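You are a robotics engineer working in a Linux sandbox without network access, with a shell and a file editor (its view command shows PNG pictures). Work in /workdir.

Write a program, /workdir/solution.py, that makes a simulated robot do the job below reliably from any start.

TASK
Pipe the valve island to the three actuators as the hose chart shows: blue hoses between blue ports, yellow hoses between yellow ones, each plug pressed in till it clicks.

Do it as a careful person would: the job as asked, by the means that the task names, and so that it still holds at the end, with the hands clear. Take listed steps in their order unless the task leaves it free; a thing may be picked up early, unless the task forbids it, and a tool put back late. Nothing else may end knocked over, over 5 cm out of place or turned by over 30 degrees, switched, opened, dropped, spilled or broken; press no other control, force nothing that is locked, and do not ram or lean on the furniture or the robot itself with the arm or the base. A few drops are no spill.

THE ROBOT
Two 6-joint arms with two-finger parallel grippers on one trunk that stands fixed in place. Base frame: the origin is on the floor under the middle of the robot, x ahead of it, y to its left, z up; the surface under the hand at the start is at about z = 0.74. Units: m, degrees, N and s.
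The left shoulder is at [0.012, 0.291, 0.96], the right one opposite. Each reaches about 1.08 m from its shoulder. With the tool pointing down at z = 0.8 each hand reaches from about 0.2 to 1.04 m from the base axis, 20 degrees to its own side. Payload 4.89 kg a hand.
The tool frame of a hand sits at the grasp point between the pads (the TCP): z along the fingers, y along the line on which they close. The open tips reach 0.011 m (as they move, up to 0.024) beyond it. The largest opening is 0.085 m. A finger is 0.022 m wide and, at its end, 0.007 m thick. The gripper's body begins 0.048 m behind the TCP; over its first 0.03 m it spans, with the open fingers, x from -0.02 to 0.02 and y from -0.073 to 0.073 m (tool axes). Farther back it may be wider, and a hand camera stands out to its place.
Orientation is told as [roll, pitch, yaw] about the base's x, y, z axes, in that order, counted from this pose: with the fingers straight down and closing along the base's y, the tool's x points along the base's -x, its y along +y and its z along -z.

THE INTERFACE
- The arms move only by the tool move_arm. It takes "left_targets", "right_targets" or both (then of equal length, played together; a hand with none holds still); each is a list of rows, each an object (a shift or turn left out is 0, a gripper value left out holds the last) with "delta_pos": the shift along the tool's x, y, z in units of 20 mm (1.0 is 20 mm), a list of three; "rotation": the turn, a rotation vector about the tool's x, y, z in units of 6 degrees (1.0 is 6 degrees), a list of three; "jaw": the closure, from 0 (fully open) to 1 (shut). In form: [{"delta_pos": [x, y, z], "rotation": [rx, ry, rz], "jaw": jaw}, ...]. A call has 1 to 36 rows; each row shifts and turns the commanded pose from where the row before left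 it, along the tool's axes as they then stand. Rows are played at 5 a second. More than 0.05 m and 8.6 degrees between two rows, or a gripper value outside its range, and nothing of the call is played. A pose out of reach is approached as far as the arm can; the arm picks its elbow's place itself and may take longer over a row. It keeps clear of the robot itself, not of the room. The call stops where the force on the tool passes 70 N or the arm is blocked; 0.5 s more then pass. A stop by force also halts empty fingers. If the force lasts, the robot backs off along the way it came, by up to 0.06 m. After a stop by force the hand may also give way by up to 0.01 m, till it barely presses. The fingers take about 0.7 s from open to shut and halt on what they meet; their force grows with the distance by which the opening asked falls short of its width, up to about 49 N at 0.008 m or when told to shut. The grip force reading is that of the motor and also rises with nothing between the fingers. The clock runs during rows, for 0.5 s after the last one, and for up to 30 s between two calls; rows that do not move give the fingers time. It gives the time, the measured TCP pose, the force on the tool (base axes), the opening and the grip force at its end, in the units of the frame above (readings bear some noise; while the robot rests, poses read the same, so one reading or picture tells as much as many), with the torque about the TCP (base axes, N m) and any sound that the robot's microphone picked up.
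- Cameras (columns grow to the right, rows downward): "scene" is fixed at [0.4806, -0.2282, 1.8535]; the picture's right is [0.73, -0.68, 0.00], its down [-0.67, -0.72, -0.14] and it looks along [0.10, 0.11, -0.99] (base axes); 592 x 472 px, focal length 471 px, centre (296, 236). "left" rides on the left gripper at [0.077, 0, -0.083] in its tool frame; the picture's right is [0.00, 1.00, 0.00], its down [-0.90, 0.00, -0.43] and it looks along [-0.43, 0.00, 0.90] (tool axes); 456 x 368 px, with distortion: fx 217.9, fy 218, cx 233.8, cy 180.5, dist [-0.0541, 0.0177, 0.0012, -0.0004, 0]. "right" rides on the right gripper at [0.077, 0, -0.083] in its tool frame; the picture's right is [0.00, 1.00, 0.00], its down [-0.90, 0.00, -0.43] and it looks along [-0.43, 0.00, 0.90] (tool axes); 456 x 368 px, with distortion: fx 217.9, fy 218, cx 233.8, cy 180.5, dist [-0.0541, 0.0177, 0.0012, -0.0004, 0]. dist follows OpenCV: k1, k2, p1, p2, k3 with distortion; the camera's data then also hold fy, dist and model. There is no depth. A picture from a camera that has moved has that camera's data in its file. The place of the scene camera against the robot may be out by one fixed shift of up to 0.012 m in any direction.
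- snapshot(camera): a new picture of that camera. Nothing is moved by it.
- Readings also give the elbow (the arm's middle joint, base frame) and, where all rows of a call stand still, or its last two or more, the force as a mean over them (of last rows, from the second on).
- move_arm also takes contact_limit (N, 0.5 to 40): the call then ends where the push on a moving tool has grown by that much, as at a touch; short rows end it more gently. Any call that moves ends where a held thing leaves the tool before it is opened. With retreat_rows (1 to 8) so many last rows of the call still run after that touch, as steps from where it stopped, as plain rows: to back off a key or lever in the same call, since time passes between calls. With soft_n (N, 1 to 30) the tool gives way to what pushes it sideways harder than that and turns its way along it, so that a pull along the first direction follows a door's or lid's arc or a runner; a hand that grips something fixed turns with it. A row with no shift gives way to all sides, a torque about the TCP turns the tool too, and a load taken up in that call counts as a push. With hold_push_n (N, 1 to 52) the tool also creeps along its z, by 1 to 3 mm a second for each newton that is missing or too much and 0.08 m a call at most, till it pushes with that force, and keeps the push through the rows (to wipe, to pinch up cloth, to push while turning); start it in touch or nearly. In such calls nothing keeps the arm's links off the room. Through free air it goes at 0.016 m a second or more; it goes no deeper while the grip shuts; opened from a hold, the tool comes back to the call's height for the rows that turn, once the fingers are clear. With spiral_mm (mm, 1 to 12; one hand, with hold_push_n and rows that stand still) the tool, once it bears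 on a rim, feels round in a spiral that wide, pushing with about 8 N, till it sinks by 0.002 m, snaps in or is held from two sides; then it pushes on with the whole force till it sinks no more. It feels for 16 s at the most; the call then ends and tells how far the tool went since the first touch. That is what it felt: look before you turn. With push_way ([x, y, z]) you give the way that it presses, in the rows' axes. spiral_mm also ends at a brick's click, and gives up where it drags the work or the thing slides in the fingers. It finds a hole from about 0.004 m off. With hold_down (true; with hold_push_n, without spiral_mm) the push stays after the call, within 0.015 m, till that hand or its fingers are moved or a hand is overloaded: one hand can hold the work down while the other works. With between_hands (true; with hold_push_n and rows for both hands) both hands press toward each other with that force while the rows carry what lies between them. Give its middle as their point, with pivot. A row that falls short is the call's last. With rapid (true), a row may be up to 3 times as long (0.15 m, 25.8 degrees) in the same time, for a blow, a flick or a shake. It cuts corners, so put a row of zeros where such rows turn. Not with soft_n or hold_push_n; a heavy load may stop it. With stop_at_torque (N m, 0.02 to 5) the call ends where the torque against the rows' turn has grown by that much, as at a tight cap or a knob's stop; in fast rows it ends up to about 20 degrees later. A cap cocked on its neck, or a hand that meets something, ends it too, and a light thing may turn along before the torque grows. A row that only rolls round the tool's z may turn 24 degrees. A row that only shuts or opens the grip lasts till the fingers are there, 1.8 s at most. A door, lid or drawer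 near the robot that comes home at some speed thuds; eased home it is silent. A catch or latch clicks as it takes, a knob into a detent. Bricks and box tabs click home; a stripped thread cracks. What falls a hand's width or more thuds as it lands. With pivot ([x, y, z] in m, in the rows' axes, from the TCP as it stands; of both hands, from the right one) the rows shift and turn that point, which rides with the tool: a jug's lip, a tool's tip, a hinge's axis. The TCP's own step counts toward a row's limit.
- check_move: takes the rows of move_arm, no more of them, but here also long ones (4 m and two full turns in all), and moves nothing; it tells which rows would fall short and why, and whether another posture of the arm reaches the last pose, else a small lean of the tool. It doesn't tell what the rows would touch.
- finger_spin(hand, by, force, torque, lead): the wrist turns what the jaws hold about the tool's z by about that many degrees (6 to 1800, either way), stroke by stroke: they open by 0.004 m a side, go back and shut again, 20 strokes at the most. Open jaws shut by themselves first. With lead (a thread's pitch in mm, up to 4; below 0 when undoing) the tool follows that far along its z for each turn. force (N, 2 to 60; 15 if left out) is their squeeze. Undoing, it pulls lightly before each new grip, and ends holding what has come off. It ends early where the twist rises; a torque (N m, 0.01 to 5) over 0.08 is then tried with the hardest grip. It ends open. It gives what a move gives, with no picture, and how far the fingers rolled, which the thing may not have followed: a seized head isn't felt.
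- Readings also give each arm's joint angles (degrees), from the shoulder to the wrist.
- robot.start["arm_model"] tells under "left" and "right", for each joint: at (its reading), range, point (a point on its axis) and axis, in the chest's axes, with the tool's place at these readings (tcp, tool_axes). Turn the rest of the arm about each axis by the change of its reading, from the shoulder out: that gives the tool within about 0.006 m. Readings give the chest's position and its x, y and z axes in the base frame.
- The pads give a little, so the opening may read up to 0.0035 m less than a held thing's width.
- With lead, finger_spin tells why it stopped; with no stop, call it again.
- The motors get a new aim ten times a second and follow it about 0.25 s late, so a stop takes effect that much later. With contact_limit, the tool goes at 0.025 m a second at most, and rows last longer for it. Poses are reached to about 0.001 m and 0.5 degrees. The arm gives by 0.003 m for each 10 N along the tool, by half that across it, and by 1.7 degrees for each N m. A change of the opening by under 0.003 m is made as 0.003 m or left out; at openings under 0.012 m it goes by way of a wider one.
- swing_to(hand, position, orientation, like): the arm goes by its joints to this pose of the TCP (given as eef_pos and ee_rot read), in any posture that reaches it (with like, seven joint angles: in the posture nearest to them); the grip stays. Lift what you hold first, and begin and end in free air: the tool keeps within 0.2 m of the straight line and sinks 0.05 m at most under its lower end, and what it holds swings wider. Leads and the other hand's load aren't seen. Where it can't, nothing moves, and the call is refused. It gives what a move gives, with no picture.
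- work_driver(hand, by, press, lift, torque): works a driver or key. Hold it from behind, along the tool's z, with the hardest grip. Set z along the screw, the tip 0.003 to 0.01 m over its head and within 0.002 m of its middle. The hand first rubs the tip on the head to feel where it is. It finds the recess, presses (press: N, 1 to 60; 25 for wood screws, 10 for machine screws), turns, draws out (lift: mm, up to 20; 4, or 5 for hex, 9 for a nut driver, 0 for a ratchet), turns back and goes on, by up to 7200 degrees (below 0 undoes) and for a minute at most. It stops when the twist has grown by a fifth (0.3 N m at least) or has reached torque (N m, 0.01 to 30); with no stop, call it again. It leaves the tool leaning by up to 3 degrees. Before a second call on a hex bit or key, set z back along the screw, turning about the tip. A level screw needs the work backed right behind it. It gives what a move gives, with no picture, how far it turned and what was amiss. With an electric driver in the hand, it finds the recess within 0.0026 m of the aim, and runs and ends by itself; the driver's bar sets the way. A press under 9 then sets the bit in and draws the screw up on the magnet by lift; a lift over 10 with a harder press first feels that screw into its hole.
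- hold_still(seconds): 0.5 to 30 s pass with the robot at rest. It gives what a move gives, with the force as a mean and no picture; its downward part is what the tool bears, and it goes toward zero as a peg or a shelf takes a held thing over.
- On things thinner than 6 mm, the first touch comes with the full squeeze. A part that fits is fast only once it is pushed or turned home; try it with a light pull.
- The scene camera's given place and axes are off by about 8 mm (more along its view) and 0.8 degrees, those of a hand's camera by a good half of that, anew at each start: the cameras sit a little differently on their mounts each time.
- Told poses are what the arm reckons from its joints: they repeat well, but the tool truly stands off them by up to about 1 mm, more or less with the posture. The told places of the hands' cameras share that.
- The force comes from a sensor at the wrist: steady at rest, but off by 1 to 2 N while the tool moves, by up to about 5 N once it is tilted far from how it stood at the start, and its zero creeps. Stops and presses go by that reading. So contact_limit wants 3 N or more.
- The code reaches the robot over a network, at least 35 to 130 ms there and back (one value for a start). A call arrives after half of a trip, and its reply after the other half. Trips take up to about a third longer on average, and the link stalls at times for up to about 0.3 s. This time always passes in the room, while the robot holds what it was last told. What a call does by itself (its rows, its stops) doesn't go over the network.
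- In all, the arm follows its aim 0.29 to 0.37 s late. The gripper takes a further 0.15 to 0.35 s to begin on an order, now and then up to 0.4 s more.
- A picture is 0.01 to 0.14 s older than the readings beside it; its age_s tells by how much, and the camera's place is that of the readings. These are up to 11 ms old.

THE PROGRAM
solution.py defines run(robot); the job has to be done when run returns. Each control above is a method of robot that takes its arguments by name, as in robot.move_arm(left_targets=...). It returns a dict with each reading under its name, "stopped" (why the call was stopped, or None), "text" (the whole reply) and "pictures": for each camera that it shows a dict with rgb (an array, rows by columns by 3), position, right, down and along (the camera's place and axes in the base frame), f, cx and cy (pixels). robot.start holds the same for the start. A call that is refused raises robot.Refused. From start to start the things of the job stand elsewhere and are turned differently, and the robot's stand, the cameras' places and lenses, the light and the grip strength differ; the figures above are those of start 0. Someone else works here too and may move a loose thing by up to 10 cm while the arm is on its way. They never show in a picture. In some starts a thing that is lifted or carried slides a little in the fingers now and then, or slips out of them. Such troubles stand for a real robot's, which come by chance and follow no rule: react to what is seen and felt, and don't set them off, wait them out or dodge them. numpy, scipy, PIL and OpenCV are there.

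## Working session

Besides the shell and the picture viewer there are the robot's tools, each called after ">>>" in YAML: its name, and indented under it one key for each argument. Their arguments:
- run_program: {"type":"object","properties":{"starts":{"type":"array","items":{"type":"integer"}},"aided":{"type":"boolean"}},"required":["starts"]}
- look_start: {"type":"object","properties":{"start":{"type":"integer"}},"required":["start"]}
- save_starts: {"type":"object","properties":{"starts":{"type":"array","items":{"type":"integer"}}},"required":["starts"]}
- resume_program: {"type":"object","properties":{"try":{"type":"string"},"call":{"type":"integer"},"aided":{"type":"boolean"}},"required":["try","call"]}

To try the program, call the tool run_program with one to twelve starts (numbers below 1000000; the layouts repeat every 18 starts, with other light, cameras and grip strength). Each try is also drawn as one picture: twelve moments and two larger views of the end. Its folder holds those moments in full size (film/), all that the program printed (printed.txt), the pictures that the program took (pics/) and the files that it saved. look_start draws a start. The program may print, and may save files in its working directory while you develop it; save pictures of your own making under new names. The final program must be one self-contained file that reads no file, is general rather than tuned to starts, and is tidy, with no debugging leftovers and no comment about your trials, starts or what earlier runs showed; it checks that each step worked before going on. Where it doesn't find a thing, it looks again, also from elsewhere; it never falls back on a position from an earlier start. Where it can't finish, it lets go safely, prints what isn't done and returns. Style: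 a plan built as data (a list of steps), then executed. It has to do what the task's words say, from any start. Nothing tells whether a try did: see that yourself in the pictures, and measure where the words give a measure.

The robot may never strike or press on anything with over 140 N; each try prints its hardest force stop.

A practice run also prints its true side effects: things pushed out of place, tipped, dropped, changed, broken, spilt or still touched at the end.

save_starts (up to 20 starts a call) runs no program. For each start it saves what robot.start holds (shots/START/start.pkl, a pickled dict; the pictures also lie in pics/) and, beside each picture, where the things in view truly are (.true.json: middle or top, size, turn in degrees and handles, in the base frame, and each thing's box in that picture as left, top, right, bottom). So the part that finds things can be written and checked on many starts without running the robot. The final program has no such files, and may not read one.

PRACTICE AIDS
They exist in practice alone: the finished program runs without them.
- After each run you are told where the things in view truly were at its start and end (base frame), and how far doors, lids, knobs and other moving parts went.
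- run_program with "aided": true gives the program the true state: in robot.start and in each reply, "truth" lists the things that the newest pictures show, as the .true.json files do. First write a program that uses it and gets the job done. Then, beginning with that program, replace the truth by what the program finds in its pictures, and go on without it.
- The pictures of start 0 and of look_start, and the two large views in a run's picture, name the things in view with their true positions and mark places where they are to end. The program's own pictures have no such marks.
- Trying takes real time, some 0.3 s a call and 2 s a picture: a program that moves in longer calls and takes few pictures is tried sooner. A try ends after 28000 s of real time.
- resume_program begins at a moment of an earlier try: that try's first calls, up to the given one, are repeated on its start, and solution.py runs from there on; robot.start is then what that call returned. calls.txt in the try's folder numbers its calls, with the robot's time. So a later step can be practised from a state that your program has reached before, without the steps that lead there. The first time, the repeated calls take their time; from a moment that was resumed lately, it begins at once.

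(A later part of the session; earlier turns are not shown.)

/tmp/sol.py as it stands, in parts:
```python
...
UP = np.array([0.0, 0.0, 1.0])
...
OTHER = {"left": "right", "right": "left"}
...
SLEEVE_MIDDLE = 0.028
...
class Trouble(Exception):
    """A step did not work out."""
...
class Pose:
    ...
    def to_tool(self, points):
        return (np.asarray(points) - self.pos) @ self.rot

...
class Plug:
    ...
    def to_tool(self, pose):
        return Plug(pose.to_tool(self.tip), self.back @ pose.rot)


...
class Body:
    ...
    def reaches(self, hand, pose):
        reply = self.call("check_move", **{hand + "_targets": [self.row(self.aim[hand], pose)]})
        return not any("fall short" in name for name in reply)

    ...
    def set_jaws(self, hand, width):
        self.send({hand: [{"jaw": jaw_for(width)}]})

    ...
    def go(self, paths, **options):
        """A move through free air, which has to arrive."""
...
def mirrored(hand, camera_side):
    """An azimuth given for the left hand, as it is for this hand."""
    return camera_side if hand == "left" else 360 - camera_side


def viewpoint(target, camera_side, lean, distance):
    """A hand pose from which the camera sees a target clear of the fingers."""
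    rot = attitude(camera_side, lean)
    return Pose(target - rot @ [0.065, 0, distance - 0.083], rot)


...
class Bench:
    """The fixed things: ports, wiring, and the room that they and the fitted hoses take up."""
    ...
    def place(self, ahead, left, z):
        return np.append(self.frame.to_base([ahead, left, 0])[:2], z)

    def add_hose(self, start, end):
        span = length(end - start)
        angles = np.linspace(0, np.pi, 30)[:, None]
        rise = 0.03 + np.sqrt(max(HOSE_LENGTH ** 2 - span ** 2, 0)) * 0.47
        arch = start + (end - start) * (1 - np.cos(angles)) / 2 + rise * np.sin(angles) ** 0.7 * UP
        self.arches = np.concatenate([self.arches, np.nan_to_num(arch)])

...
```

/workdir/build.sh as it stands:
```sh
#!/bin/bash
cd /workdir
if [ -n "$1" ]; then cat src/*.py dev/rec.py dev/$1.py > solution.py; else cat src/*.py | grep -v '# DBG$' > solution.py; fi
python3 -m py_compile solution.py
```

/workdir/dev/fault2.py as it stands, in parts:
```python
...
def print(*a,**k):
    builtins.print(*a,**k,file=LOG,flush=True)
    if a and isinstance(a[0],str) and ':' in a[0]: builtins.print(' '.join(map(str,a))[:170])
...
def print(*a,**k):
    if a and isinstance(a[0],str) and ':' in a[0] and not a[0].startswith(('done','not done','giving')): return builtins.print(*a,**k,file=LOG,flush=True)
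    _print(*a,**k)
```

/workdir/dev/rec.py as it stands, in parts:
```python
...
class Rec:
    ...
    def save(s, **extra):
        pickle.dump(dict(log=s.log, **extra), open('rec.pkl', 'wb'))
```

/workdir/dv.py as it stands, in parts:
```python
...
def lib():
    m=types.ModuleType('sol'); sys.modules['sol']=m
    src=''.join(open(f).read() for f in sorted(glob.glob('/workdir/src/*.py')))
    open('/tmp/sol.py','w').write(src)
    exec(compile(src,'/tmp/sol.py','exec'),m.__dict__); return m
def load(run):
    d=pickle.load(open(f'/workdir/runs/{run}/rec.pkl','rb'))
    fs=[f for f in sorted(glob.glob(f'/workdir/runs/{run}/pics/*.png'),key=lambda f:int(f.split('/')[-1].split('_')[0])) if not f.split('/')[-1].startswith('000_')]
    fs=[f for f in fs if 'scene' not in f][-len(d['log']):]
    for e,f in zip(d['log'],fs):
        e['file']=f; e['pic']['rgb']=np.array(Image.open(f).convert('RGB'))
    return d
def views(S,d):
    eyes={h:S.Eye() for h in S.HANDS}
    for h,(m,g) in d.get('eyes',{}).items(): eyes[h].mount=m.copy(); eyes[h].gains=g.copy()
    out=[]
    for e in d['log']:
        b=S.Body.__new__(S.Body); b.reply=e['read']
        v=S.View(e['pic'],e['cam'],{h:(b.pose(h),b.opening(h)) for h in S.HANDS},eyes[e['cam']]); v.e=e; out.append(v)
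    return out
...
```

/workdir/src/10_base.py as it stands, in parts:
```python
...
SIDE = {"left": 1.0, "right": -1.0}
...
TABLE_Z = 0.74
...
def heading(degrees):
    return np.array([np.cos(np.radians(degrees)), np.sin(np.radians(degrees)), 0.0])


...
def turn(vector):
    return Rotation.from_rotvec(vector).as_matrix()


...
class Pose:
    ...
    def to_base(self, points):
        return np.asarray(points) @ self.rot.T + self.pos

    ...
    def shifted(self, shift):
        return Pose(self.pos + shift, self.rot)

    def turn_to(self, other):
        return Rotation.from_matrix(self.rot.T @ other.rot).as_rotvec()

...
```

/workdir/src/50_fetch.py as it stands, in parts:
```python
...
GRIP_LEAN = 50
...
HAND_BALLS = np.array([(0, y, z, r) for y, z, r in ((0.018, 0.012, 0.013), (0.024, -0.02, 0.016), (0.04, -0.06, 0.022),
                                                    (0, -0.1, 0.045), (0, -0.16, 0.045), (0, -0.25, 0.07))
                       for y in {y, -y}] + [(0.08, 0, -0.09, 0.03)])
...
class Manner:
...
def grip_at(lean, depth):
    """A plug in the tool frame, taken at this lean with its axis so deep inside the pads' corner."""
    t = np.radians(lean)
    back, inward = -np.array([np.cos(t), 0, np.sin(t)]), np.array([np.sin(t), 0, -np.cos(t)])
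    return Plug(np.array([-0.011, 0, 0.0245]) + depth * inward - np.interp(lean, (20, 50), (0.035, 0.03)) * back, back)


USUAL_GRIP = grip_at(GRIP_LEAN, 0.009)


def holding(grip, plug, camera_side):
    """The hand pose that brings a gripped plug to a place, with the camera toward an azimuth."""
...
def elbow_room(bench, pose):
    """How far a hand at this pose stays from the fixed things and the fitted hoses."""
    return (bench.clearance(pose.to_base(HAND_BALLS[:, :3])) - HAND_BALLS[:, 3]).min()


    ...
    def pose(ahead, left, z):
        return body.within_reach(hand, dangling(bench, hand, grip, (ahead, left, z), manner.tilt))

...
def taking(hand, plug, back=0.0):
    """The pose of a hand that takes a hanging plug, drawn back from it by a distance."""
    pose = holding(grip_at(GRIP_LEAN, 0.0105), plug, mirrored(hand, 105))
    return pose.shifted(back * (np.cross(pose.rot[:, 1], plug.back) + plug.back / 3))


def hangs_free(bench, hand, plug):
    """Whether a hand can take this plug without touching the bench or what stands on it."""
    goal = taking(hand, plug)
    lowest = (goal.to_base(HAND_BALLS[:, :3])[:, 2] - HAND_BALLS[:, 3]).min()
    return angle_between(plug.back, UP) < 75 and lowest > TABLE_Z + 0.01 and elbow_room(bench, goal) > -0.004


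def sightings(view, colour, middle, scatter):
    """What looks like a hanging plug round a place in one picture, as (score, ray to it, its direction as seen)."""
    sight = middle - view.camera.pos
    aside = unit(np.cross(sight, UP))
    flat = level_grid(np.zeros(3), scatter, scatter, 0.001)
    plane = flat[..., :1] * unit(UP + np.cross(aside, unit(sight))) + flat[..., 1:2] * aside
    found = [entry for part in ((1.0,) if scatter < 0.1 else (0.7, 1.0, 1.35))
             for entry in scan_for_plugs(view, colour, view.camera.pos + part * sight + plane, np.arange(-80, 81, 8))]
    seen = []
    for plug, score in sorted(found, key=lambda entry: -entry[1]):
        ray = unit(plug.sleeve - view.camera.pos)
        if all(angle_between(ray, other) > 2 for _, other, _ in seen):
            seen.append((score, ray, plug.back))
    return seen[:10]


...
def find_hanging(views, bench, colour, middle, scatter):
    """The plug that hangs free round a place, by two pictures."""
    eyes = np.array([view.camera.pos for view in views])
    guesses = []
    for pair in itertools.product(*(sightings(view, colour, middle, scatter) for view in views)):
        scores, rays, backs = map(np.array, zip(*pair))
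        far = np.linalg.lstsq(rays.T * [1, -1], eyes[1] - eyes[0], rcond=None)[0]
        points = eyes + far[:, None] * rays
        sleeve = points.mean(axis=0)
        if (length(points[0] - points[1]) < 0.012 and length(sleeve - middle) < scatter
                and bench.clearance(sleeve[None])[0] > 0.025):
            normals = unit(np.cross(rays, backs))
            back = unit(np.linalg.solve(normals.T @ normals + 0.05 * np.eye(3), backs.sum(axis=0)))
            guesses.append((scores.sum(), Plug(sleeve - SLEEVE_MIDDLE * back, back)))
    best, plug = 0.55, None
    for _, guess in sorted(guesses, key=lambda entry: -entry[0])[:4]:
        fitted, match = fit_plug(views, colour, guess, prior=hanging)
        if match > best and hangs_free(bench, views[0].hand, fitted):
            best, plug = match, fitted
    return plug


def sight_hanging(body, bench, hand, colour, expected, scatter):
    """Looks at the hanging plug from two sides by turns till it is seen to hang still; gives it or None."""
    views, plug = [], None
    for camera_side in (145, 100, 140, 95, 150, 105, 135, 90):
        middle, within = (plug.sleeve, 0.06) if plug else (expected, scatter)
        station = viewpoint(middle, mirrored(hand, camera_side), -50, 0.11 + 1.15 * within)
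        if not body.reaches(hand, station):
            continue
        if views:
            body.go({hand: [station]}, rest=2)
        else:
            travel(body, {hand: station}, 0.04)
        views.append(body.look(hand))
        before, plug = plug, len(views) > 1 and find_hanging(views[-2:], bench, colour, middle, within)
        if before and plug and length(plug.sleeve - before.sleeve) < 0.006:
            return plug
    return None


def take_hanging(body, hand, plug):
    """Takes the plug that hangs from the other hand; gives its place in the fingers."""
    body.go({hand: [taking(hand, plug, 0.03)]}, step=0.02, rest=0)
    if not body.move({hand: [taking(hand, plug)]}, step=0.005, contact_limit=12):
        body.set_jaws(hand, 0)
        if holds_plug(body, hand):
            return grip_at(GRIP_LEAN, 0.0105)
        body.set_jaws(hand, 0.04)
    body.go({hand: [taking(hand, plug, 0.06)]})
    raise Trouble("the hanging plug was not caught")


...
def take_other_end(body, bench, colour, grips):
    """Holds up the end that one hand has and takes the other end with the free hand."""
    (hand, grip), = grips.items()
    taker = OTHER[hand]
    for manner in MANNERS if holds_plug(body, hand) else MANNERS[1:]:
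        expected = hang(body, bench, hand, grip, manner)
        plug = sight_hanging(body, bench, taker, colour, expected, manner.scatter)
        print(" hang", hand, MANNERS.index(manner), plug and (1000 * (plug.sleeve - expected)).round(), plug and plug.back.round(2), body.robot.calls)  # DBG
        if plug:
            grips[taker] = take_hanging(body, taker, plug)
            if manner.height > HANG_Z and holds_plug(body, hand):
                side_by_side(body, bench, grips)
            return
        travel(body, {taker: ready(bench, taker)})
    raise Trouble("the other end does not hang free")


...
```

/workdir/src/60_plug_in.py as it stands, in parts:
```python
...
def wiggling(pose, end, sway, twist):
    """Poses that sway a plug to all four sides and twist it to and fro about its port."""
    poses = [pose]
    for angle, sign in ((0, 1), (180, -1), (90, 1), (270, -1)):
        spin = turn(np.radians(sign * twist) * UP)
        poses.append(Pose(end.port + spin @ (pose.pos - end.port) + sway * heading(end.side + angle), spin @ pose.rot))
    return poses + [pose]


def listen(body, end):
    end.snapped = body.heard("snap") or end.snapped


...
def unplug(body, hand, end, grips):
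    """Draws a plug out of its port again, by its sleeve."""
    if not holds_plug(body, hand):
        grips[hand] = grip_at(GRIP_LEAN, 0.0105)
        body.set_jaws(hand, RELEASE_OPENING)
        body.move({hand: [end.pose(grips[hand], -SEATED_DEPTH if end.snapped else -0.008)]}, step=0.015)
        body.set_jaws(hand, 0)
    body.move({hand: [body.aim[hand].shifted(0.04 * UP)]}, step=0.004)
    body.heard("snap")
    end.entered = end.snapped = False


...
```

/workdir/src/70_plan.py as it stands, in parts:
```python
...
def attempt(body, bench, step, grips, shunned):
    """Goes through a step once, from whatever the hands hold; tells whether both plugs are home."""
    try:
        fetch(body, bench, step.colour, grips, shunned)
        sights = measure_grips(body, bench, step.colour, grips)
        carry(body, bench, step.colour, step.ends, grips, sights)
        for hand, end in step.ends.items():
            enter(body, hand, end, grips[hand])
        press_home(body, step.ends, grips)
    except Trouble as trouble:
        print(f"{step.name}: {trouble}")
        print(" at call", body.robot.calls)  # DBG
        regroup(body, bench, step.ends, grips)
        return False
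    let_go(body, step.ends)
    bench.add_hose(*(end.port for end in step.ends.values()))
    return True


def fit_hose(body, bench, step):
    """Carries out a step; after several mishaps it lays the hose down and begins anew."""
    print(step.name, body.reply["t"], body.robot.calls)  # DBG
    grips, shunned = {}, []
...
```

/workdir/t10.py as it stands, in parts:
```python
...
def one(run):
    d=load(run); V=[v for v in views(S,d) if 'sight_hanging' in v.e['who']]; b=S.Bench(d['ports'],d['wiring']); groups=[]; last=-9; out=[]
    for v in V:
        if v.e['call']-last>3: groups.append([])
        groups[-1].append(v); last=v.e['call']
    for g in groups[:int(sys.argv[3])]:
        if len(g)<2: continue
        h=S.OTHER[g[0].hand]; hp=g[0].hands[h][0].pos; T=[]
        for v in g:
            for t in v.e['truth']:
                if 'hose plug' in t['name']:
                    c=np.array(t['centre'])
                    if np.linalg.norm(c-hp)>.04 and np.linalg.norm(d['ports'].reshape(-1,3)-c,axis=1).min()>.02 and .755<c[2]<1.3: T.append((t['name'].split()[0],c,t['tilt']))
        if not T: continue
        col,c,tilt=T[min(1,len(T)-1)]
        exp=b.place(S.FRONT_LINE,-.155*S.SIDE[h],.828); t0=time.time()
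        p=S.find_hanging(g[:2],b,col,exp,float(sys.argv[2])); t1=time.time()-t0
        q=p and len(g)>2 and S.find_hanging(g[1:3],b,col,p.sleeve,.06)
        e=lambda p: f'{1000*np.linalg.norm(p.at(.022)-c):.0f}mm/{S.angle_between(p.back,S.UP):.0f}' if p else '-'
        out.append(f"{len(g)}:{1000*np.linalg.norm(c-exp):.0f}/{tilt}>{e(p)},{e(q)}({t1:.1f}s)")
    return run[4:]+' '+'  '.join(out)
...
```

View /workdir/v/a.png

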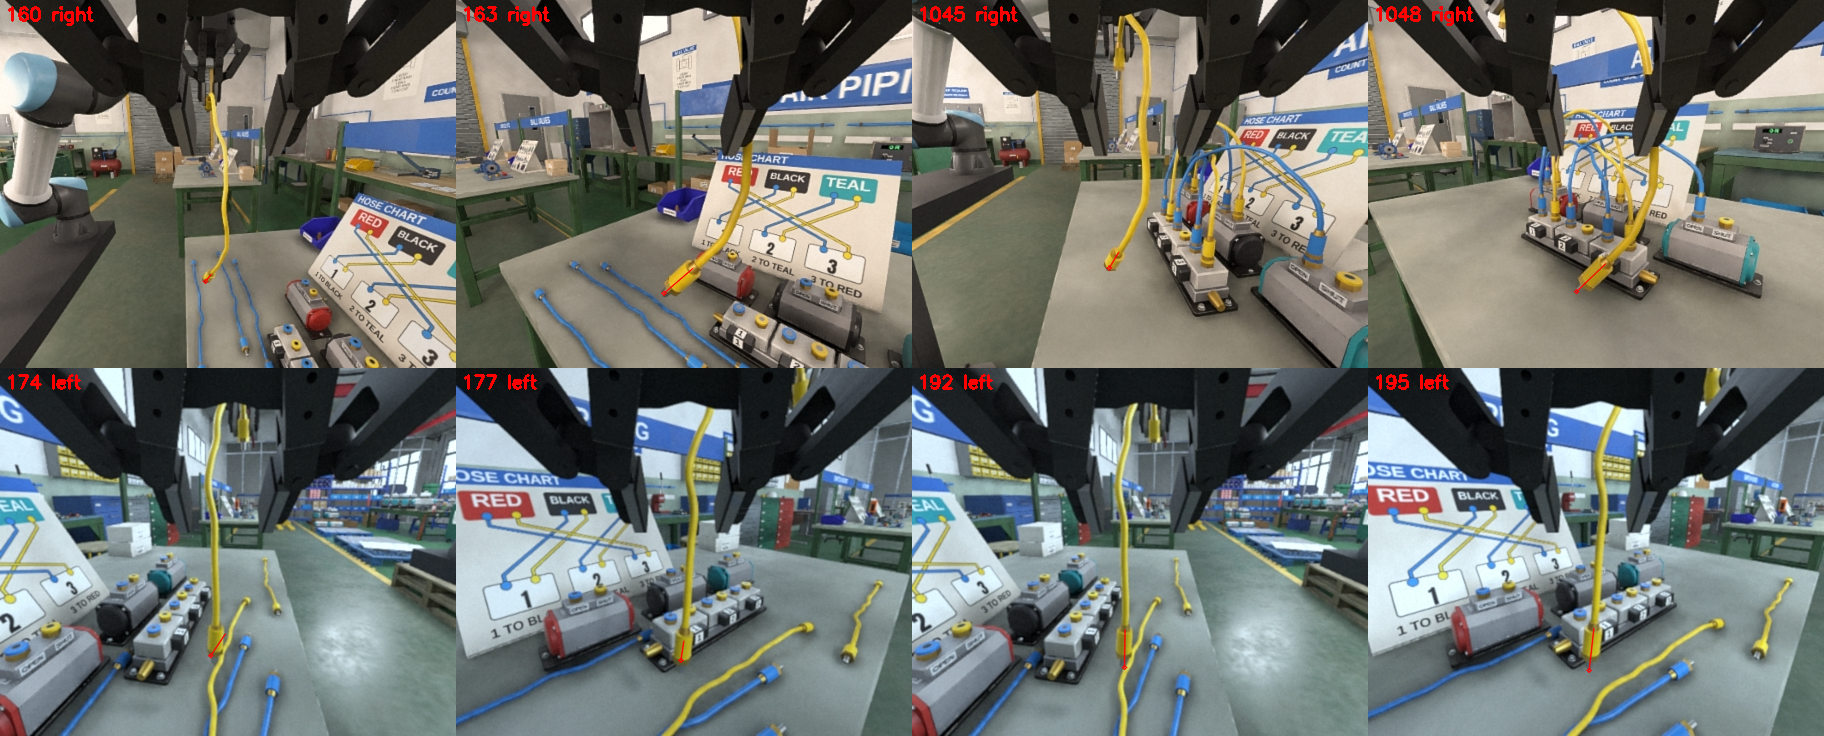

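```bash
cd /workdir && python3 - <<'E'
p='src/50_fetch.py'; s=open(p).read()
s=s.replace("np.cross(pose.rot[:, 1], plug.back) + plug.back / 3","np.cross(plug.back, pose.rot[:, 1]) + plug.back / 3")
s=s.replace('''            guesses.append((scores.sum(), Plug(sleeve - SLEEVE_MIDDLE * back, back)))
    best, plug = 0.55, None
    for _, guess in sorted(guesses, key=lambda entry: -entry[0])[:4]:
''','''            guesses += [(scores.sum(), Plug(sleeve - SLEEVE_MIDDLE * way, way)) for way in (UP, back)]
    best, plug = 0.55, None
    for _, guess in sorted(guesses, key=lambda entry: -entry[0])[:6]:
''')
s=s.replace('''    """Takes the plug that hangs from the other hand; gives its place in the fingers."""''','''    """Takes the plug that hangs from the other hand; tells whether it was caught."""''')
s=s.replace('''            return grip_at(GRIP_LEAN, 0.0105)
        body.set_jaws(hand, 0.04)
    body.go({hand: [taking(hand, plug, 0.06)]})
    raise Trouble("the hanging plug was not caught")
''','''            return True
        body.set_jaws(hand, 0.04)
    body.go({hand: [taking(hand, plug, 0.06)]})
    print(" notcaught", end="")  # DBG
    return False
''')
s=s.replace('''        if plug:
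            grips[taker] = take_hanging(body, taker, plug)
''','''        if plug and take_hanging(body, taker, plug):
            grips[taker] = AIR_GRIP
''')
s=s.replace("holding(grip_at(GRIP_LEAN, 0.0105), plug, mirrored(hand, 105))","holding(AIR_GRIP, plug, mirrored(hand, 105))")
s=s.replace("USUAL_GRIP = grip_at(GRIP_LEAN, 0.009)\n","USUAL_GRIP = grip_at(GRIP_LEAN, 0.009)\nAIR_GRIP = grip_at(GRIP_LEAN, 0.0105)\n")
s=s.replace('raise Trouble("the other end does not hang free")','raise Trouble("the other end could not be caught")')
open(p,'w').write(s)
p='src/60_plug_in.py'; s=open(p).read()
s=s.replace("grips[hand] = grip_at(GRIP_LEAN, 0.0105)","grips[hand] = AIR_GRIP")
open(p,'w').write(s)
E
cat > /tmp/t.py <<'E'
import sys; sys.path.insert(0,'/workdir')
from dv import *
S=lib()
g=S.taking('left',S.Plug(np.zeros(3),S.UP)); print(S.taking('left',S.Plug(np.zeros(3),S.UP),.03).pos-g.pos)
d=load('029_start231'); V=views(S,d); b=S.Bench(d['ports'],d['wiring'])
for c in (177,195,213,231):
    g=[v for v in V if c-7<=v.e['call']<=c][-2:]; mid=b.place(-.1,.15,.83); print(c,S.find_hanging(g,b,'yellow',mid,.06).back)
d=load('029_start221'); V=views(S,d); b=S.Bench(d['ports'],d['wiring']); ims=[]
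for c in (1274,1301):
    g=[v for v in V if c-22<=v.e['call']<=c]; hand=g[0].hand; hp=g[0].hands[S.OTHER[hand]][0].pos
    T=[t for v in g for t in v.e['truth'] if 'hose plug' in t['name'] and np.linalg.norm(t['centre']-hp)>.05 and t['centre'][2]>.86]
    print(c,len(g),b.frame.to_tool(hp),[((1000*(t['centre']-hp)).round().tolist(),t['tilt']) for t in T][:3])
    for v in g[:4]:
        im=v.e['pic']['rgb'][::-1,::-1].copy(); cv2.putText(im,f"{v.e['call']} {v.hand}",(5,20),0,.6,(255,0,0),2); ims.append(im)
Image.fromarray(np.vstack([np.hstack(ims[i:i+4]) for i in range(0,len(ims),4)])).save('/workdir/v/a.png')
E
python3 /tmp/t.py
```

```text
[-0.0078  0.029   0.01  ]
177 [ 0.0446 -0.1619  0.9858]
195 [ 0.0206 -0.1512  0.9883]
213 [ 0.0086 -0.1269  0.9919]
231 [ 0.015  -0.1319  0.9911]
1274 8 [-0.1057  0.134   0.4584] [([-86.0, -88.0, -262.0], 36), ([-86.0, -88.0, -262.0], 37), ([-92.0, -60.0, -260.0], 42)]
1301 8 [-0.1048  0.057   0.4616] [([-106.0, -64.0, -216.0], 35), ([-106.0, -64.0, -216.0], 35), ([-110.0, -6.0, -213.0], 40)]
```

View /workdir/v/a.png

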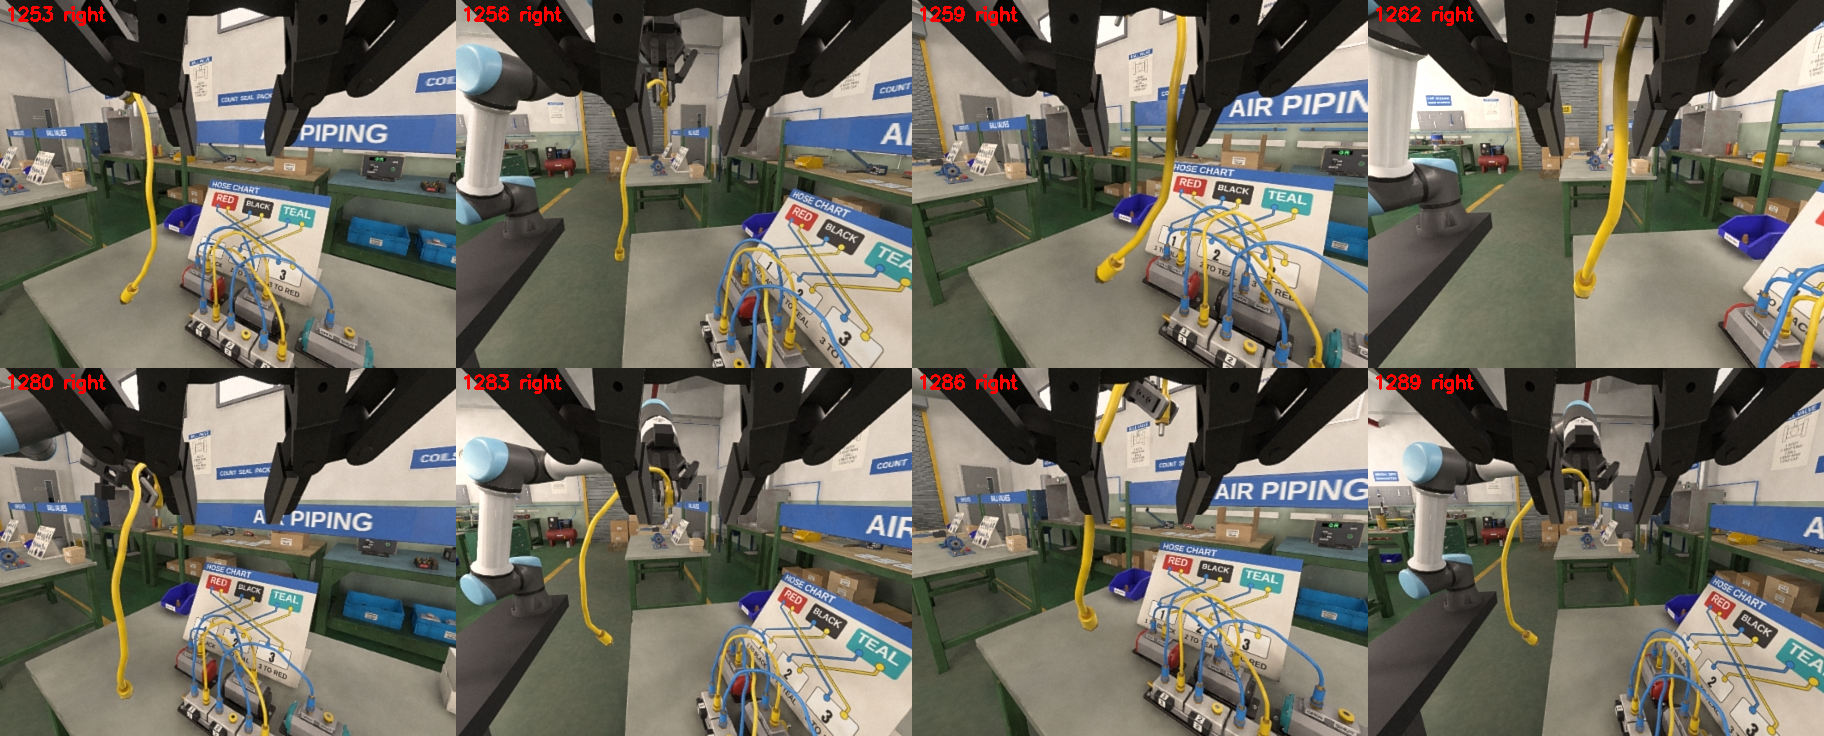

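```bash
cd /workdir && python3 - <<'E'
p='src/10_base.py'; s=open(p).read()
s=s.replace('''    def turn_to(self, other):''','''    def turned(self, centre, vector):
        return Pose(centre + turn(vector) @ (self.pos - centre), turn(vector) @ self.rot)

    def turn_to(self, other):''')
open(p,'w').write(s)
p='src/60_plug_in.py'; s=open(p).read()
a=s.index('    poses = [pose]\n    for angle, sign'); b=s.index('def listen')
s=s[:a]+'''    return [pose] + [pose.turned(end.port, np.radians(sign * twist) * UP).shifted(sway * heading(end.side + angle))
                     for angle, sign in ((0, 1), (180, -1), (90, 1), (270, -1))] + [pose]


'''+s[b:]
open(p,'w').write(s)
p='src/50_fetch.py'; s=open(p).read()
a=s.index('def hangs_free('); b=s.index('def sightings(')
s=s[:a]+'''def in_free_air(bench, pose):
    """Whether a hand at this pose touches neither the bench nor what stands on it."""
    lowest = (pose.to_base(HAND_BALLS[:, :3])[:, 2] - HAND_BALLS[:, 3]).min()
    return lowest > TABLE_Z + 0.01 and elbow_room(bench, pose) > -0.004


'''+s[b:]
s=s.replace("if match > best and hangs_free(bench, views[0].hand, fitted):","if match > best and fitted.back[2] > 0.25 and in_free_air(bench, taking(views[0].hand, fitted)):")
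s=s.replace('''        station = viewpoint(middle, mirrored(hand, camera_side), -50, 0.11 + 1.15 * within)
        if not body.reaches(hand, station):
            continue
''','''        level = viewpoint(middle, mirrored(hand, camera_side), -50, 0.11 + 1.15 * within)
        stations = [level.turned(middle, np.cross(UP, plug.back)), level] if plug else [level]
        station = next((pose for pose in stations if in_free_air(bench, pose) and body.reaches(hand, pose)), None)
        if not station:
            continue
''')
open(p,'w').write(s)
E
cat > /tmp/t.py <<'E'
import sys; sys.path.insert(0,'/workdir')
from dv import *
S=lib(); d=pickle.load(open('/workdir/runs/029_start221/rec.pkl','rb')); b=S.Bench(d['ports'],d['wiring'])
for v,a in enumerate(d['wiring']):
    for k in range(2): b.add_hose(d['ports'][0,v,k],d['ports'][1,a,k])
for hand in S.HANDS:
  for m in S.MANNERS:
    mid=b.place(S.FRONT_LINE,(m.span-m.outboard)*S.SIDE[hand],m.height-m.drop+.028)
    print(hand,[[S.in_free_air(b,S.viewpoint(mid,S.mirrored(hand,c),-50,.11+1.15*w))*1 for c in (145,100,140,95,150,105,135,90)] for w in (m.scatter,.06)])
E
python3 /tmp/t.py; ./build.sh fault2; sed -n '/^def sight_hanging/,/^def between/p' src/50_fetch.py
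```

```text
left [[np.int64(1), np.int64(1), np.int64(1), np.int64(1), np.int64(1), np.int64(1), np.int64(1), np.int64(1)], [np.int64(1), np.int64(1), np.int64(1), np.int64(1), np.int64(1), np.int64(1), np.int64(1), np.int64(1)]]
left [[np.int64(1), np.int64(1), np.int64(1), np.int64(1), np.int64(1), np.int64(1), np.int64(1), np.int64(1)], [np.int64(1), np.int64(1), np.int64(1), np.int64(1), np.int64(1), np.int64(1), np.int64(1), np.int64(1)]]
left [[np.int64(1), np.int64(1), np.int64(1), np.int64(1), np.int64(1), np.int64(1), np.int64(1), np.int64(1)], [np.int64(1), np.int64(1), np.int64(1), np.int64(1), np.int64(1), np.int64(1), np.int64(1), np.int64(1)]]
right [[np.int64(1), np.int64(1), np.int64(1), np.int64(1), np.int64(1), np.int64(1), np.int64(1), np.int64(1)], [np.int64(1), np.int64(1), np.int64(1), np.int64(1), np.int64(1), np.int64(1), np.int64(1), np.int64(1)]]
right [[np.int64(1), np.int64(1), np.int64(1), np.int64(1), np.int64(1), np.int64(1), np.int64(1), np.int64(1)], [np.int64(1), np.int64(1), np.int64(1), np.int64(1), np.int64(1), np.int64(1), np.int64(1), np.int64(1)]]
right [[np.int64(1), np.int64(1), np.int64(1), np.int64(1), np.int64(1), np.int64(1), np.int64(1), np.int64(1)], [np.int64(1), np.int64(1), np.int64(1), np.int64(1), np.int64(1), np.int64(1), np.int64(1), np.int64(1)]]
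def sight_hanging(body, bench, hand, colour, expected, scatter):
    """Looks at the hanging plug from two sides by turns till it is seen to hang still; gives it or None."""
    views, plug = [], None
    for camera_side in (145, 100, 140, 95, 150, 105, 135, 90):
        middle, within = (plug.sleeve, 0.06) if plug else (expected, scatter)
        level = viewpoint(middle, mirrored(hand, camera_side), -50, 0.11 + 1.15 * within)
        stations = [level.turned(middle, np.cross(UP, plug.back)), level] if plug else [level]
        station = next((pose for pose in stations if in_free_air(bench, pose) and body.reaches(hand, pose)), None)
        if not station:
            continue
        if views:
            body.go({hand: [station]}, rest=2)
        else:
            travel(body, {hand: station}, 0.04)
        views.append(body.look(hand))
        before, plug = plug, len(views) > 1 and find_hanging(views[-2:], bench, colour, middle, within)
        if before and plug and length(plug.sleeve - before.sleeve) < 0.006:
            return plug
    return None


def take_hanging(body, hand, plug):
    """Takes the plug that hangs from the other hand; tells whether it was caught."""
    body.go({hand: [taking(hand, plug, 0.03)]}, step=0.02, rest=0)
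    if not body.move({hand: [taking(hand, plug)]}, step=0.005, contact_limit=12):
        body.set_jaws(hand, 0)
        if holds_plug(body, hand):
            return True
        body.set_jaws(hand, 0.04)
    body.go({hand: [taking(hand, plug, 0.06)]})
    print(" notcaught", end="")  # DBG
    return False


def between_pads(plug):
```

>>> run_program:
  starts: [235,237,239,240,244,247,249,251]
  aided: true

```text
start 235: the program ran to its end; ended at 884 s after 645 calls; force stops 0; side effects: none; picture: runs/030_start235/film.png
truly, at the start (base frame, m): blue air hose middle [0.525, 0.176, 0.744]; blue hose plug middle [0.53, -0.012, 0.747], turned -177.0 degrees; blue hose plug middle [0.51, 0.364, 0.747], turned 3.0 degrees; blue air hose middle [0.573, 0.114, 0.744]; blue hose plug middle [0.576, -0.074, 0.747], turned -178.0 degrees; blue hose plug middle [0.561, 0.302, 0.747], turned 2.0 degrees; blue air hose middle [0.717, 0.142, 0.744]; blue hose plug middle [0.736, -0.045, 0.747], turned -173.0 degrees; blue hose plug middle [0.689, 0.328, 0.747], turned 7.0 degrees; yellow air hose middle [0.532, -0.313, 0.744]; yellow hose plug middle [0.519, -0.125, 0.747], turned 2.0 degrees; yellow hose plug middle [0.535, -0.501, 0.747], turned -178.0 degrees; yellow air hose middle [0.58, -0.334, 0.744]; yellow hose plug middle [0.576, -0.146, 0.747], turned 0.0 degrees; yellow hose plug middle [0.576, -0.522, 0.747], turned 180.0 degrees; yellow air hose middle [0.638, -0.275, 0.744]
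truly, at the end (base frame, m): blue air hose middle [0.746, -0.158, 0.908]; blue hose plug middle [0.78, -0.252, 0.834], turned 168.0 degrees; blue hose plug middle [0.688, -0.082, 0.806], turned 109.0 degrees; blue air hose middle [0.741, -0.021, 0.912]; blue hose plug middle [0.78, -0.082, 0.834], turned -133.0 degrees; blue hose plug middle [0.688, -0.008, 0.806], turned 140.0 degrees; blue air hose middle [0.741, -0.039, 0.892]; blue hose plug middle [0.688, -0.156, 0.806], turned 158.0 degrees; blue hose plug middle [0.78, 0.088, 0.834], turned 33.0 degrees; yellow air hose middle [0.741, -0.063, 0.914]; yellow hose plug middle [0.688, -0.044, 0.806], turned 80.0 degrees; yellow hose plug middle [0.78, -0.118, 0.834], turned -173.0 degrees; yellow air hose middle [0.74, -0.075, 0.892]; yellow hose plug middle [0.78, 0.051, 0.834], turned 13.0 degrees; yellow hose plug middle [0.688, -0.192, 0.806], turned 160.0 degrees; yellow air hose middle [0.749, -0.196, 0.906]
done: all plugs were heard to snap home

start 237: the program ran to its end; ended at 1086 s after 736 calls; force stops 1, the hardest at 86 N; side effects: none; picture: runs/030_start237/film.png
truly, at the start (base frame, m): blue air hose middle [0.578, 0.11, 0.744]; blue hose plug middle [0.581, -0.079, 0.747], turned -178.0 degrees; blue hose plug middle [0.565, 0.297, 0.747], turned 2.0 degrees; blue air hose middle [0.625, 0.063, 0.744]; blue hose plug middle [0.62, -0.125, 0.747], turned 180.0 degrees; blue hose plug middle [0.621, 0.251, 0.747], turned 0.0 degrees; blue air hose middle [0.755, 0.066, 0.747]; blue hose plug middle [0.776, -0.121, 0.747], turned 2.0 degrees; blue hose plug middle [0.735, 0.253, 0.747], turned 165.0 degrees; yellow air hose middle [0.579, -0.348, 0.744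]; yellow hose plug middle [0.575, -0.16, 0.747], turned 0.0 degrees; yellow hose plug middle [0.573, -0.536, 0.747], turned 180.0 degrees; yellow air hose middle [0.644, -0.308, 0.744]; yellow hose plug middle [0.665, -0.121, 0.747], turned -8.0 degrees; yellow hose plug middle [0.613, -0.494, 0.747], turned 172.0 degrees; yellow air hose middle [0.775, -0.264, 0.747]
truly, at the end (base frame, m): blue air hose middle [0.792, -0.089, 0.892]; blue hose plug middle [0.738, -0.206, 0.806], turned 159.0 degrees; blue hose plug middle [0.83, 0.038, 0.834], turned 63.0 degrees; blue air hose middle [0.798, -0.076, 0.913]; blue hose plug middle [0.83, -0.132, 0.834], turned -163.0 degrees; blue hose plug middle [0.738, -0.058, 0.806], turned 80.0 degrees; blue air hose middle [0.785, -0.21, 0.909]; blue hose plug middle [0.83, -0.302, 0.834], turned -17.0 degrees; blue hose plug middle [0.738, -0.132, 0.806], turned 20.0 degrees; yellow air hose middle [0.79, -0.114, 0.915]; yellow hose plug middle [0.738, -0.094, 0.806], turned 79.0 degrees; yellow hose plug middle [0.83, -0.168, 0.834], turned -177.0 degrees; yellow air hose middle [0.794, -0.138, 0.886]; yellow hose plug middle [0.83, 0.002, 0.834], turned 10.0 degrees; yellow hose plug middle [0.738, -0.242, 0.806], turned 160.0 degrees; yellow air hose middle [0.79, -0.246, 0.909]
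done: all plugs were heard to snap home

start 239: the program ran to its end; ended at 821 s after 594 calls; force stops 0; side effects: none; picture: runs/030_start239/film.png
truly, at the start (base frame, m): blue air hose middle [0.513, 0.051, 0.744]; blue hose plug middle [0.507, -0.138, 0.747], turned 180.0 degrees; blue hose plug middle [0.509, 0.238, 0.747], turned 0.0 degrees; blue air hose middle [0.608, 0.095, 0.744]; blue hose plug middle [0.602, -0.093, 0.747], turned 180.0 degrees; blue hose plug middle [0.604, 0.283, 0.747], turned 0.0 degrees; blue air hose middle [0.649, 0.034, 0.744]; blue hose plug middle [0.637, -0.153, 0.747], turned 178.0 degrees; blue hose plug middle [0.652, 0.222, 0.747], turned -2.0 degrees; yellow air hose middle [0.52, -0.448, 0.744]; yellow hose plug middle [0.518, -0.26, 0.747], turned -1.0 degrees; yellow hose plug middle [0.512, -0.636, 0.747], turned 179.0 degrees; yellow air hose middle [0.628, -0.485, 0.744]; yellow hose plug middle [0.556, -0.314, 0.747], turned 27.0 degrees; yellow hose plug middle [0.662, -0.668, 0.747], turned -174.0 degrees; yellow air hose middle [0.619, -0.405, 0.747]
truly, at the end (base frame, m): blue air hose middle [0.739, -0.137, 0.917]; blue hose plug middle [0.78, -0.182, 0.834], turned -132.0 degrees; blue hose plug middle [0.688, -0.108, 0.806], turned 82.0 degrees; blue air hose middle [0.745, -0.257, 0.908]; blue hose plug middle [0.78, -0.352, 0.834], turned -134.0 degrees; blue hose plug middle [0.688, -0.182, 0.806], turned 80.0 degrees; blue air hose middle [0.74, -0.138, 0.893]; blue hose plug middle [0.688, -0.256, 0.807], turned 140.0 degrees; blue hose plug middle [0.78, -0.012, 0.834], turned 40.0 degrees; yellow air hose middle [0.739, -0.163, 0.915]; yellow hose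 plug middle [0.688, -0.144, 0.806], turned 80.0 degrees; yellow hose plug middle [0.78, -0.218, 0.834], turned -162.0 degrees; yellow air hose middle [0.74, -0.175, 0.893]; yellow hose plug middle [0.78, -0.048, 0.834], turned 11.0 degrees; yellow hose plug middle [0.688, -0.292, 0.806], turned 156.0 degrees; yellow air hose middle [0.744, -0.289, 0.907]
done: all plugs were heard to snap home

start 240: the program ran to its end; ended at 1062 s after 700 calls; force stops 1, the hardest at 73 N; side effects: none; picture: runs/030_start240/film.png
truly, at the start (base frame, m): blue air hose middle [0.58, 0.178, 0.744]; blue hose plug middle [0.58, -0.01, 0.747], turned -179.0 degrees; blue hose plug middle [0.571, 0.366, 0.747], turned 1.0 degrees; blue air hose middle [0.627, 0.18, 0.744]; blue hose plug middle [0.621, -0.008, 0.747], turned 180.0 degrees; blue hose plug middle [0.623, 0.368, 0.747], turned 0.0 degrees; blue air hose middle [0.693, 0.172, 0.744]; blue hose plug middle [0.689, -0.016, 0.747], turned -180.0 degrees; blue hose plug middle [0.688, 0.36, 0.747], turned 0.0 degrees; yellow air hose middle [0.561, -0.289, 0.744]; yellow hose plug middle [0.558, -0.101, 0.747], turned 0.0 degrees; yellow hose plug middle [0.555, -0.477, 0.747], turned 180.0 degrees; yellow air hose middle [0.621, -0.298, 0.744]; yellow hose plug middle [0.623, -0.11, 0.747], turned -2.0 degrees; yellow hose plug middle [0.611, -0.486, 0.747], turned 178.0 degrees; yellow air hose middle [0.729, -0.282, 0.744]
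truly, at the end (base frame, m): blue air hose middle [0.793, 0.027, 0.912]; blue hose plug middle [0.83, -0.032, 0.834], turned 168.0 degrees; blue hose plug middle [0.738, 0.042, 0.806], turned 139.0 degrees; blue air hose middle [0.79, 0.01, 0.892]; blue hose plug middle [0.738, -0.106, 0.806], turned 160.0 degrees; blue hose plug middle [0.83, 0.138, 0.834], turned 32.0 degrees; blue air hose middle [0.787, -0.089, 0.901]; blue hose plug middle [0.83, -0.202, 0.834], turned 168.0 degrees; blue hose plug middle [0.738, -0.032, 0.806], turned -160.0 degrees; yellow air hose middle [0.794, -0.142, 0.908]; yellow hose plug middle [0.738, -0.068, 0.806], turned 79.0 degrees; yellow hose plug middle [0.83, -0.238, 0.834], turned 172.0 degrees; yellow air hose middle [0.789, -0.013, 0.915]; yellow hose plug middle [0.738, 0.006, 0.806], turned 80.0 degrees; yellow hose plug middle [0.83, -0.068, 0.834], turned -162.0 degrees; yellow air hose middle [0.796, -0.028, 0.891]
done: all plugs were heard to snap home

start 244: the program ran to its end; ended at 1003 s after 671 calls; force stops 0; side effects: none; picture: runs/030_start244/film.png
truly, at the start (base frame, m): blue air hose middle [0.524, 0.135, 0.744]; blue hose plug middle [0.516, -0.053, 0.747], turned 179.0 degrees; blue hose plug middle [0.522, 0.323, 0.747], turned -1.0 degrees; blue air hose middle [0.573, 0.106, 0.744]; blue hose plug middle [0.556, -0.082, 0.747], turned 176.0 degrees; blue hose plug middle [0.581, 0.294, 0.747], turned -4.0 degrees; blue air hose middle [0.621, 0.108, 0.744]; blue hose plug middle [0.604, -0.079, 0.747], turned 176.0 degrees; blue hose plug middle [0.629, 0.296, 0.747], turned -4.0 degrees; yellow air hose middle [0.513, -0.35, 0.744]; yellow hose plug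 middle [0.511, -0.162, 0.747], turned -1.0 degrees; yellow hose plug middle [0.506, -0.538, 0.747], turned 179.0 degrees; yellow air hose middle [0.574, -0.337, 0.744]; yellow hose plug middle [0.581, -0.149, 0.747], turned -3.0 degrees; yellow hose plug middle [0.559, -0.524, 0.747], turned 177.0 degrees; yellow air hose middle [0.726, -0.225, 0.744]
truly, at the end (base frame, m): blue air hose middle [0.749, -0.156, 0.906]; blue hose plug middle [0.78, -0.252, 0.834], turned 169.0 degrees; blue hose plug middle [0.688, -0.082, 0.806], turned 80.0 degrees; blue air hose middle [0.742, -0.037, 0.917]; blue hose plug middle [0.78, -0.082, 0.834], turned -132.0 degrees; blue hose plug middle [0.688, -0.008, 0.806], turned 81.0 degrees; blue air hose middle [0.74, -0.039, 0.892]; blue hose plug middle [0.688, -0.156, 0.806], turned 159.0 degrees; blue hose plug middle [0.78, 0.088, 0.834], turned 24.0 degrees; yellow air hose middle [0.746, -0.192, 0.907]; yellow hose plug middle [0.688, -0.118, 0.806], turned 79.0 degrees; yellow hose plug middle [0.78, -0.288, 0.834], turned 174.0 degrees; yellow air hose middle [0.738, -0.075, 0.893]; yellow hose plug middle [0.78, 0.051, 0.834], turned 26.0 degrees; yellow hose plug middle [0.688, -0.192, 0.806], turned 160.0 degrees; yellow air hose middle [0.742, -0.064, 0.915]
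done: all plugs were heard to snap home

start 247: the program ran to its end; ended at 900 s after 623 calls; force stops 0; side effects: none; picture: runs/030_start247/film.png
truly, at the start (base frame, m): blue air hose middle [0.578, 0.088, 0.744]; blue hose plug middle [0.565, -0.1, 0.747], turned 178.0 degrees; blue hose plug middle [0.581, 0.276, 0.747], turned -2.0 degrees; blue air hose middle [0.679, 0.122, 0.744]; blue hose plug middle [0.605, -0.051, 0.747], turned 158.0 degrees; blue hose plug middle [0.738, 0.3, 0.747], turned -18.0 degrees; blue air hose middle [0.681, 0.168, 0.749]; blue hose plug middle [0.699, -0.019, 0.747], turned -84.0 degrees; blue hose plug middle [0.664, 0.356, 0.747], turned -174.0 degrees; yellow air hose middle [0.576, -0.371, 0.744]; yellow hose plug middle [0.584, -0.183, 0.747], turned -4.0 degrees; yellow hose plug middle [0.558, -0.558, 0.747], turned 176.0 degrees; yellow air hose middle [0.625, -0.319, 0.744]; yellow hose plug middle [0.621, -0.131, 0.747], turned 0.0 degrees; yellow hose plug middle [0.621, -0.507, 0.747], turned -180.0 degrees; yellow air hose middle [0.706, -0.343, 0.744]
truly, at the end (base frame, m): blue air hose middle [0.797, -0.205, 0.907]; blue hose plug middle [0.83, -0.302, 0.834], turned -153.0 degrees; blue hose plug middle [0.738, -0.132, 0.806], turned 81.0 degrees; blue air hose middle [0.791, -0.088, 0.892]; blue hose plug middle [0.738, -0.206, 0.806], turned 159.0 degrees; blue hose plug middle [0.83, 0.038, 0.834], turned 70.0 degrees; blue air hose middle [0.787, -0.092, 0.917]; blue hose plug middle [0.83, -0.132, 0.834], turned 107.0 degrees; blue hose plug middle [0.738, -0.058, 0.806], turned -144.0 degrees; yellow air hose middle [0.788, -0.114, 0.916]; yellow hose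 plug middle [0.738, -0.094, 0.806], turned 80.0 degrees; yellow hose plug middle [0.83, -0.168, 0.834], turned -162.0 degrees; yellow air hose middle [0.795, -0.241, 0.907]; yellow hose plug middle [0.738, -0.168, 0.806], turned 79.0 degrees; yellow hose plug middle [0.83, -0.338, 0.834], turned -171.0 degrees; yellow air hose middle [0.789, -0.126, 0.892]
done: all plugs were heard to snap home

start 249: the program ran to its end; ended at 1032 s after 775 calls; force stops 0; side effects: none; picture: runs/030_start249/film.png
truly, at the start (base frame, m): blue air hose middle [0.719, 0.241, 0.744]; blue hose plug middle [0.682, 0.057, 0.747], turned 168.0 degrees; blue hose plug middle [0.733, 0.428, 0.747], turned -2.0 degrees; blue air hose middle [0.732, 0.166, 0.747]; blue hose plug middle [0.718, -0.019, 0.747], turned 170.0 degrees; blue hose plug middle [0.698, 0.348, 0.747], turned 19.0 degrees; blue air hose middle [0.88, 0.237, 0.744]; blue hose plug middle [0.883, 0.049, 0.747], turned -178.0 degrees; blue hose plug middle [0.868, 0.425, 0.747], turned 2.0 degrees; yellow air hose middle [0.676, -0.316, 0.744]; yellow hose plug middle [0.664, -0.129, 0.747], turned 2.0 degrees; yellow hose plug middle [0.679, -0.504, 0.747], turned -178.0 degrees; yellow air hose middle [0.8, -0.202, 0.747]; yellow hose plug middle [0.766, -0.018, 0.747], turned -75.0 degrees; yellow hose plug middle [0.816, -0.39, 0.747], turned -174.0 degrees; yellow air hose middle [0.874, -0.299, 0.744]
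truly, at the end (base frame, m): blue air hose middle [0.895, -0.106, 0.908]; blue hose plug middle [0.93, -0.202, 0.834], turned -161.0 degrees; blue hose plug middle [0.838, -0.032, 0.806], turned 79.0 degrees; blue air hose middle [0.89, 0.02, 0.916]; blue hose plug middle [0.93, -0.032, 0.834], turned -132.0 degrees; blue hose plug middle [0.838, 0.042, 0.806], turned 140.0 degrees; blue air hose middle [0.887, 0.012, 0.893]; blue hose plug middle [0.838, -0.106, 0.806], turned 158.0 degrees; blue hose plug middle [0.93, 0.138, 0.834], turned 12.0 degrees; yellow air hose middle [0.894, -0.134, 0.904]; yellow hose plug middle [0.838, -0.068, 0.806], turned 79.0 degrees; yellow hose plug middle [0.93, -0.238, 0.834], turned -135.0 degrees; yellow air hose middle [0.882, -0.014, 0.915]; yellow hose plug middle [0.838, 0.006, 0.806], turned 139.0 degrees; yellow hose plug middle [0.93, -0.068, 0.834], turned 168.0 degrees; yellow air hose middle [0.889, -0.024, 0.893]
done: all plugs were heard to snap home

start 251: the program ran to its end; ended at 1104 s after 805 calls; force stops 0; side effects: none; picture: runs/030_start251/film.png
truly, at the start (base frame, m): blue air hose middle [0.62, 0.102, 0.744]; blue hose plug middle [0.62, -0.086, 0.747], turned -179.0 degrees; blue hose plug middle [0.611, 0.29, 0.747], turned 1.0 degrees; blue air hose middle [0.652, 0.164, 0.744]; blue hose plug middle [0.663, -0.024, 0.747], turned -175.0 degrees; blue hose plug middle [0.632, 0.351, 0.747], turned 5.0 degrees; blue air hose middle [0.727, 0.182, 0.744]; blue hose plug middle [0.723, -0.006, 0.747], turned -180.0 degrees; blue hose plug middle [0.722, 0.37, 0.747], turned 0.0 degrees; yellow air hose middle [0.627, -0.368, 0.744]; yellow hose plug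 middle [0.608, -0.181, 0.747], turned 4.0 degrees; yellow hose plug middle [0.637, -0.556, 0.747], turned -176.0 degrees; yellow air hose middle [0.7, -0.254, 0.744]; yellow hose plug middle [0.728, -0.068, 0.747], turned -10.0 degrees; yellow hose plug middle [0.663, -0.438, 0.747], turned 170.0 degrees; yellow air hose middle [0.776, -0.318, 0.745]
truly, at the end (base frame, m): blue air hose middle [0.847, -0.153, 0.906]; blue hose plug middle [0.88, -0.252, 0.834], turned -132.0 degrees; blue hose plug middle [0.788, -0.082, 0.806], turned 139.0 degrees; blue air hose middle [0.842, -0.034, 0.916]; blue hose plug middle [0.88, -0.082, 0.834], turned -132.0 degrees; blue hose plug middle [0.788, -0.008, 0.806], turned 80.0 degrees; blue air hose middle [0.841, -0.037, 0.893]; blue hose plug middle [0.788, -0.156, 0.806], turned 160.0 degrees; blue hose plug middle [0.88, 0.087, 0.834], turned 69.0 degrees; yellow air hose middle [0.851, -0.058, 0.909]; yellow hose plug middle [0.788, -0.044, 0.806], turned 80.0 degrees; yellow hose plug middle [0.88, -0.118, 0.834], turned 168.0 degrees; yellow air hose middle [0.838, -0.075, 0.893]; yellow hose plug middle [0.88, 0.051, 0.834], turned 12.0 degrees; yellow hose plug middle [0.788, -0.192, 0.806], turned 162.0 degrees; yellow air hose middle [0.852, -0.194, 0.904]
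done: all plugs were heard to snap home
```

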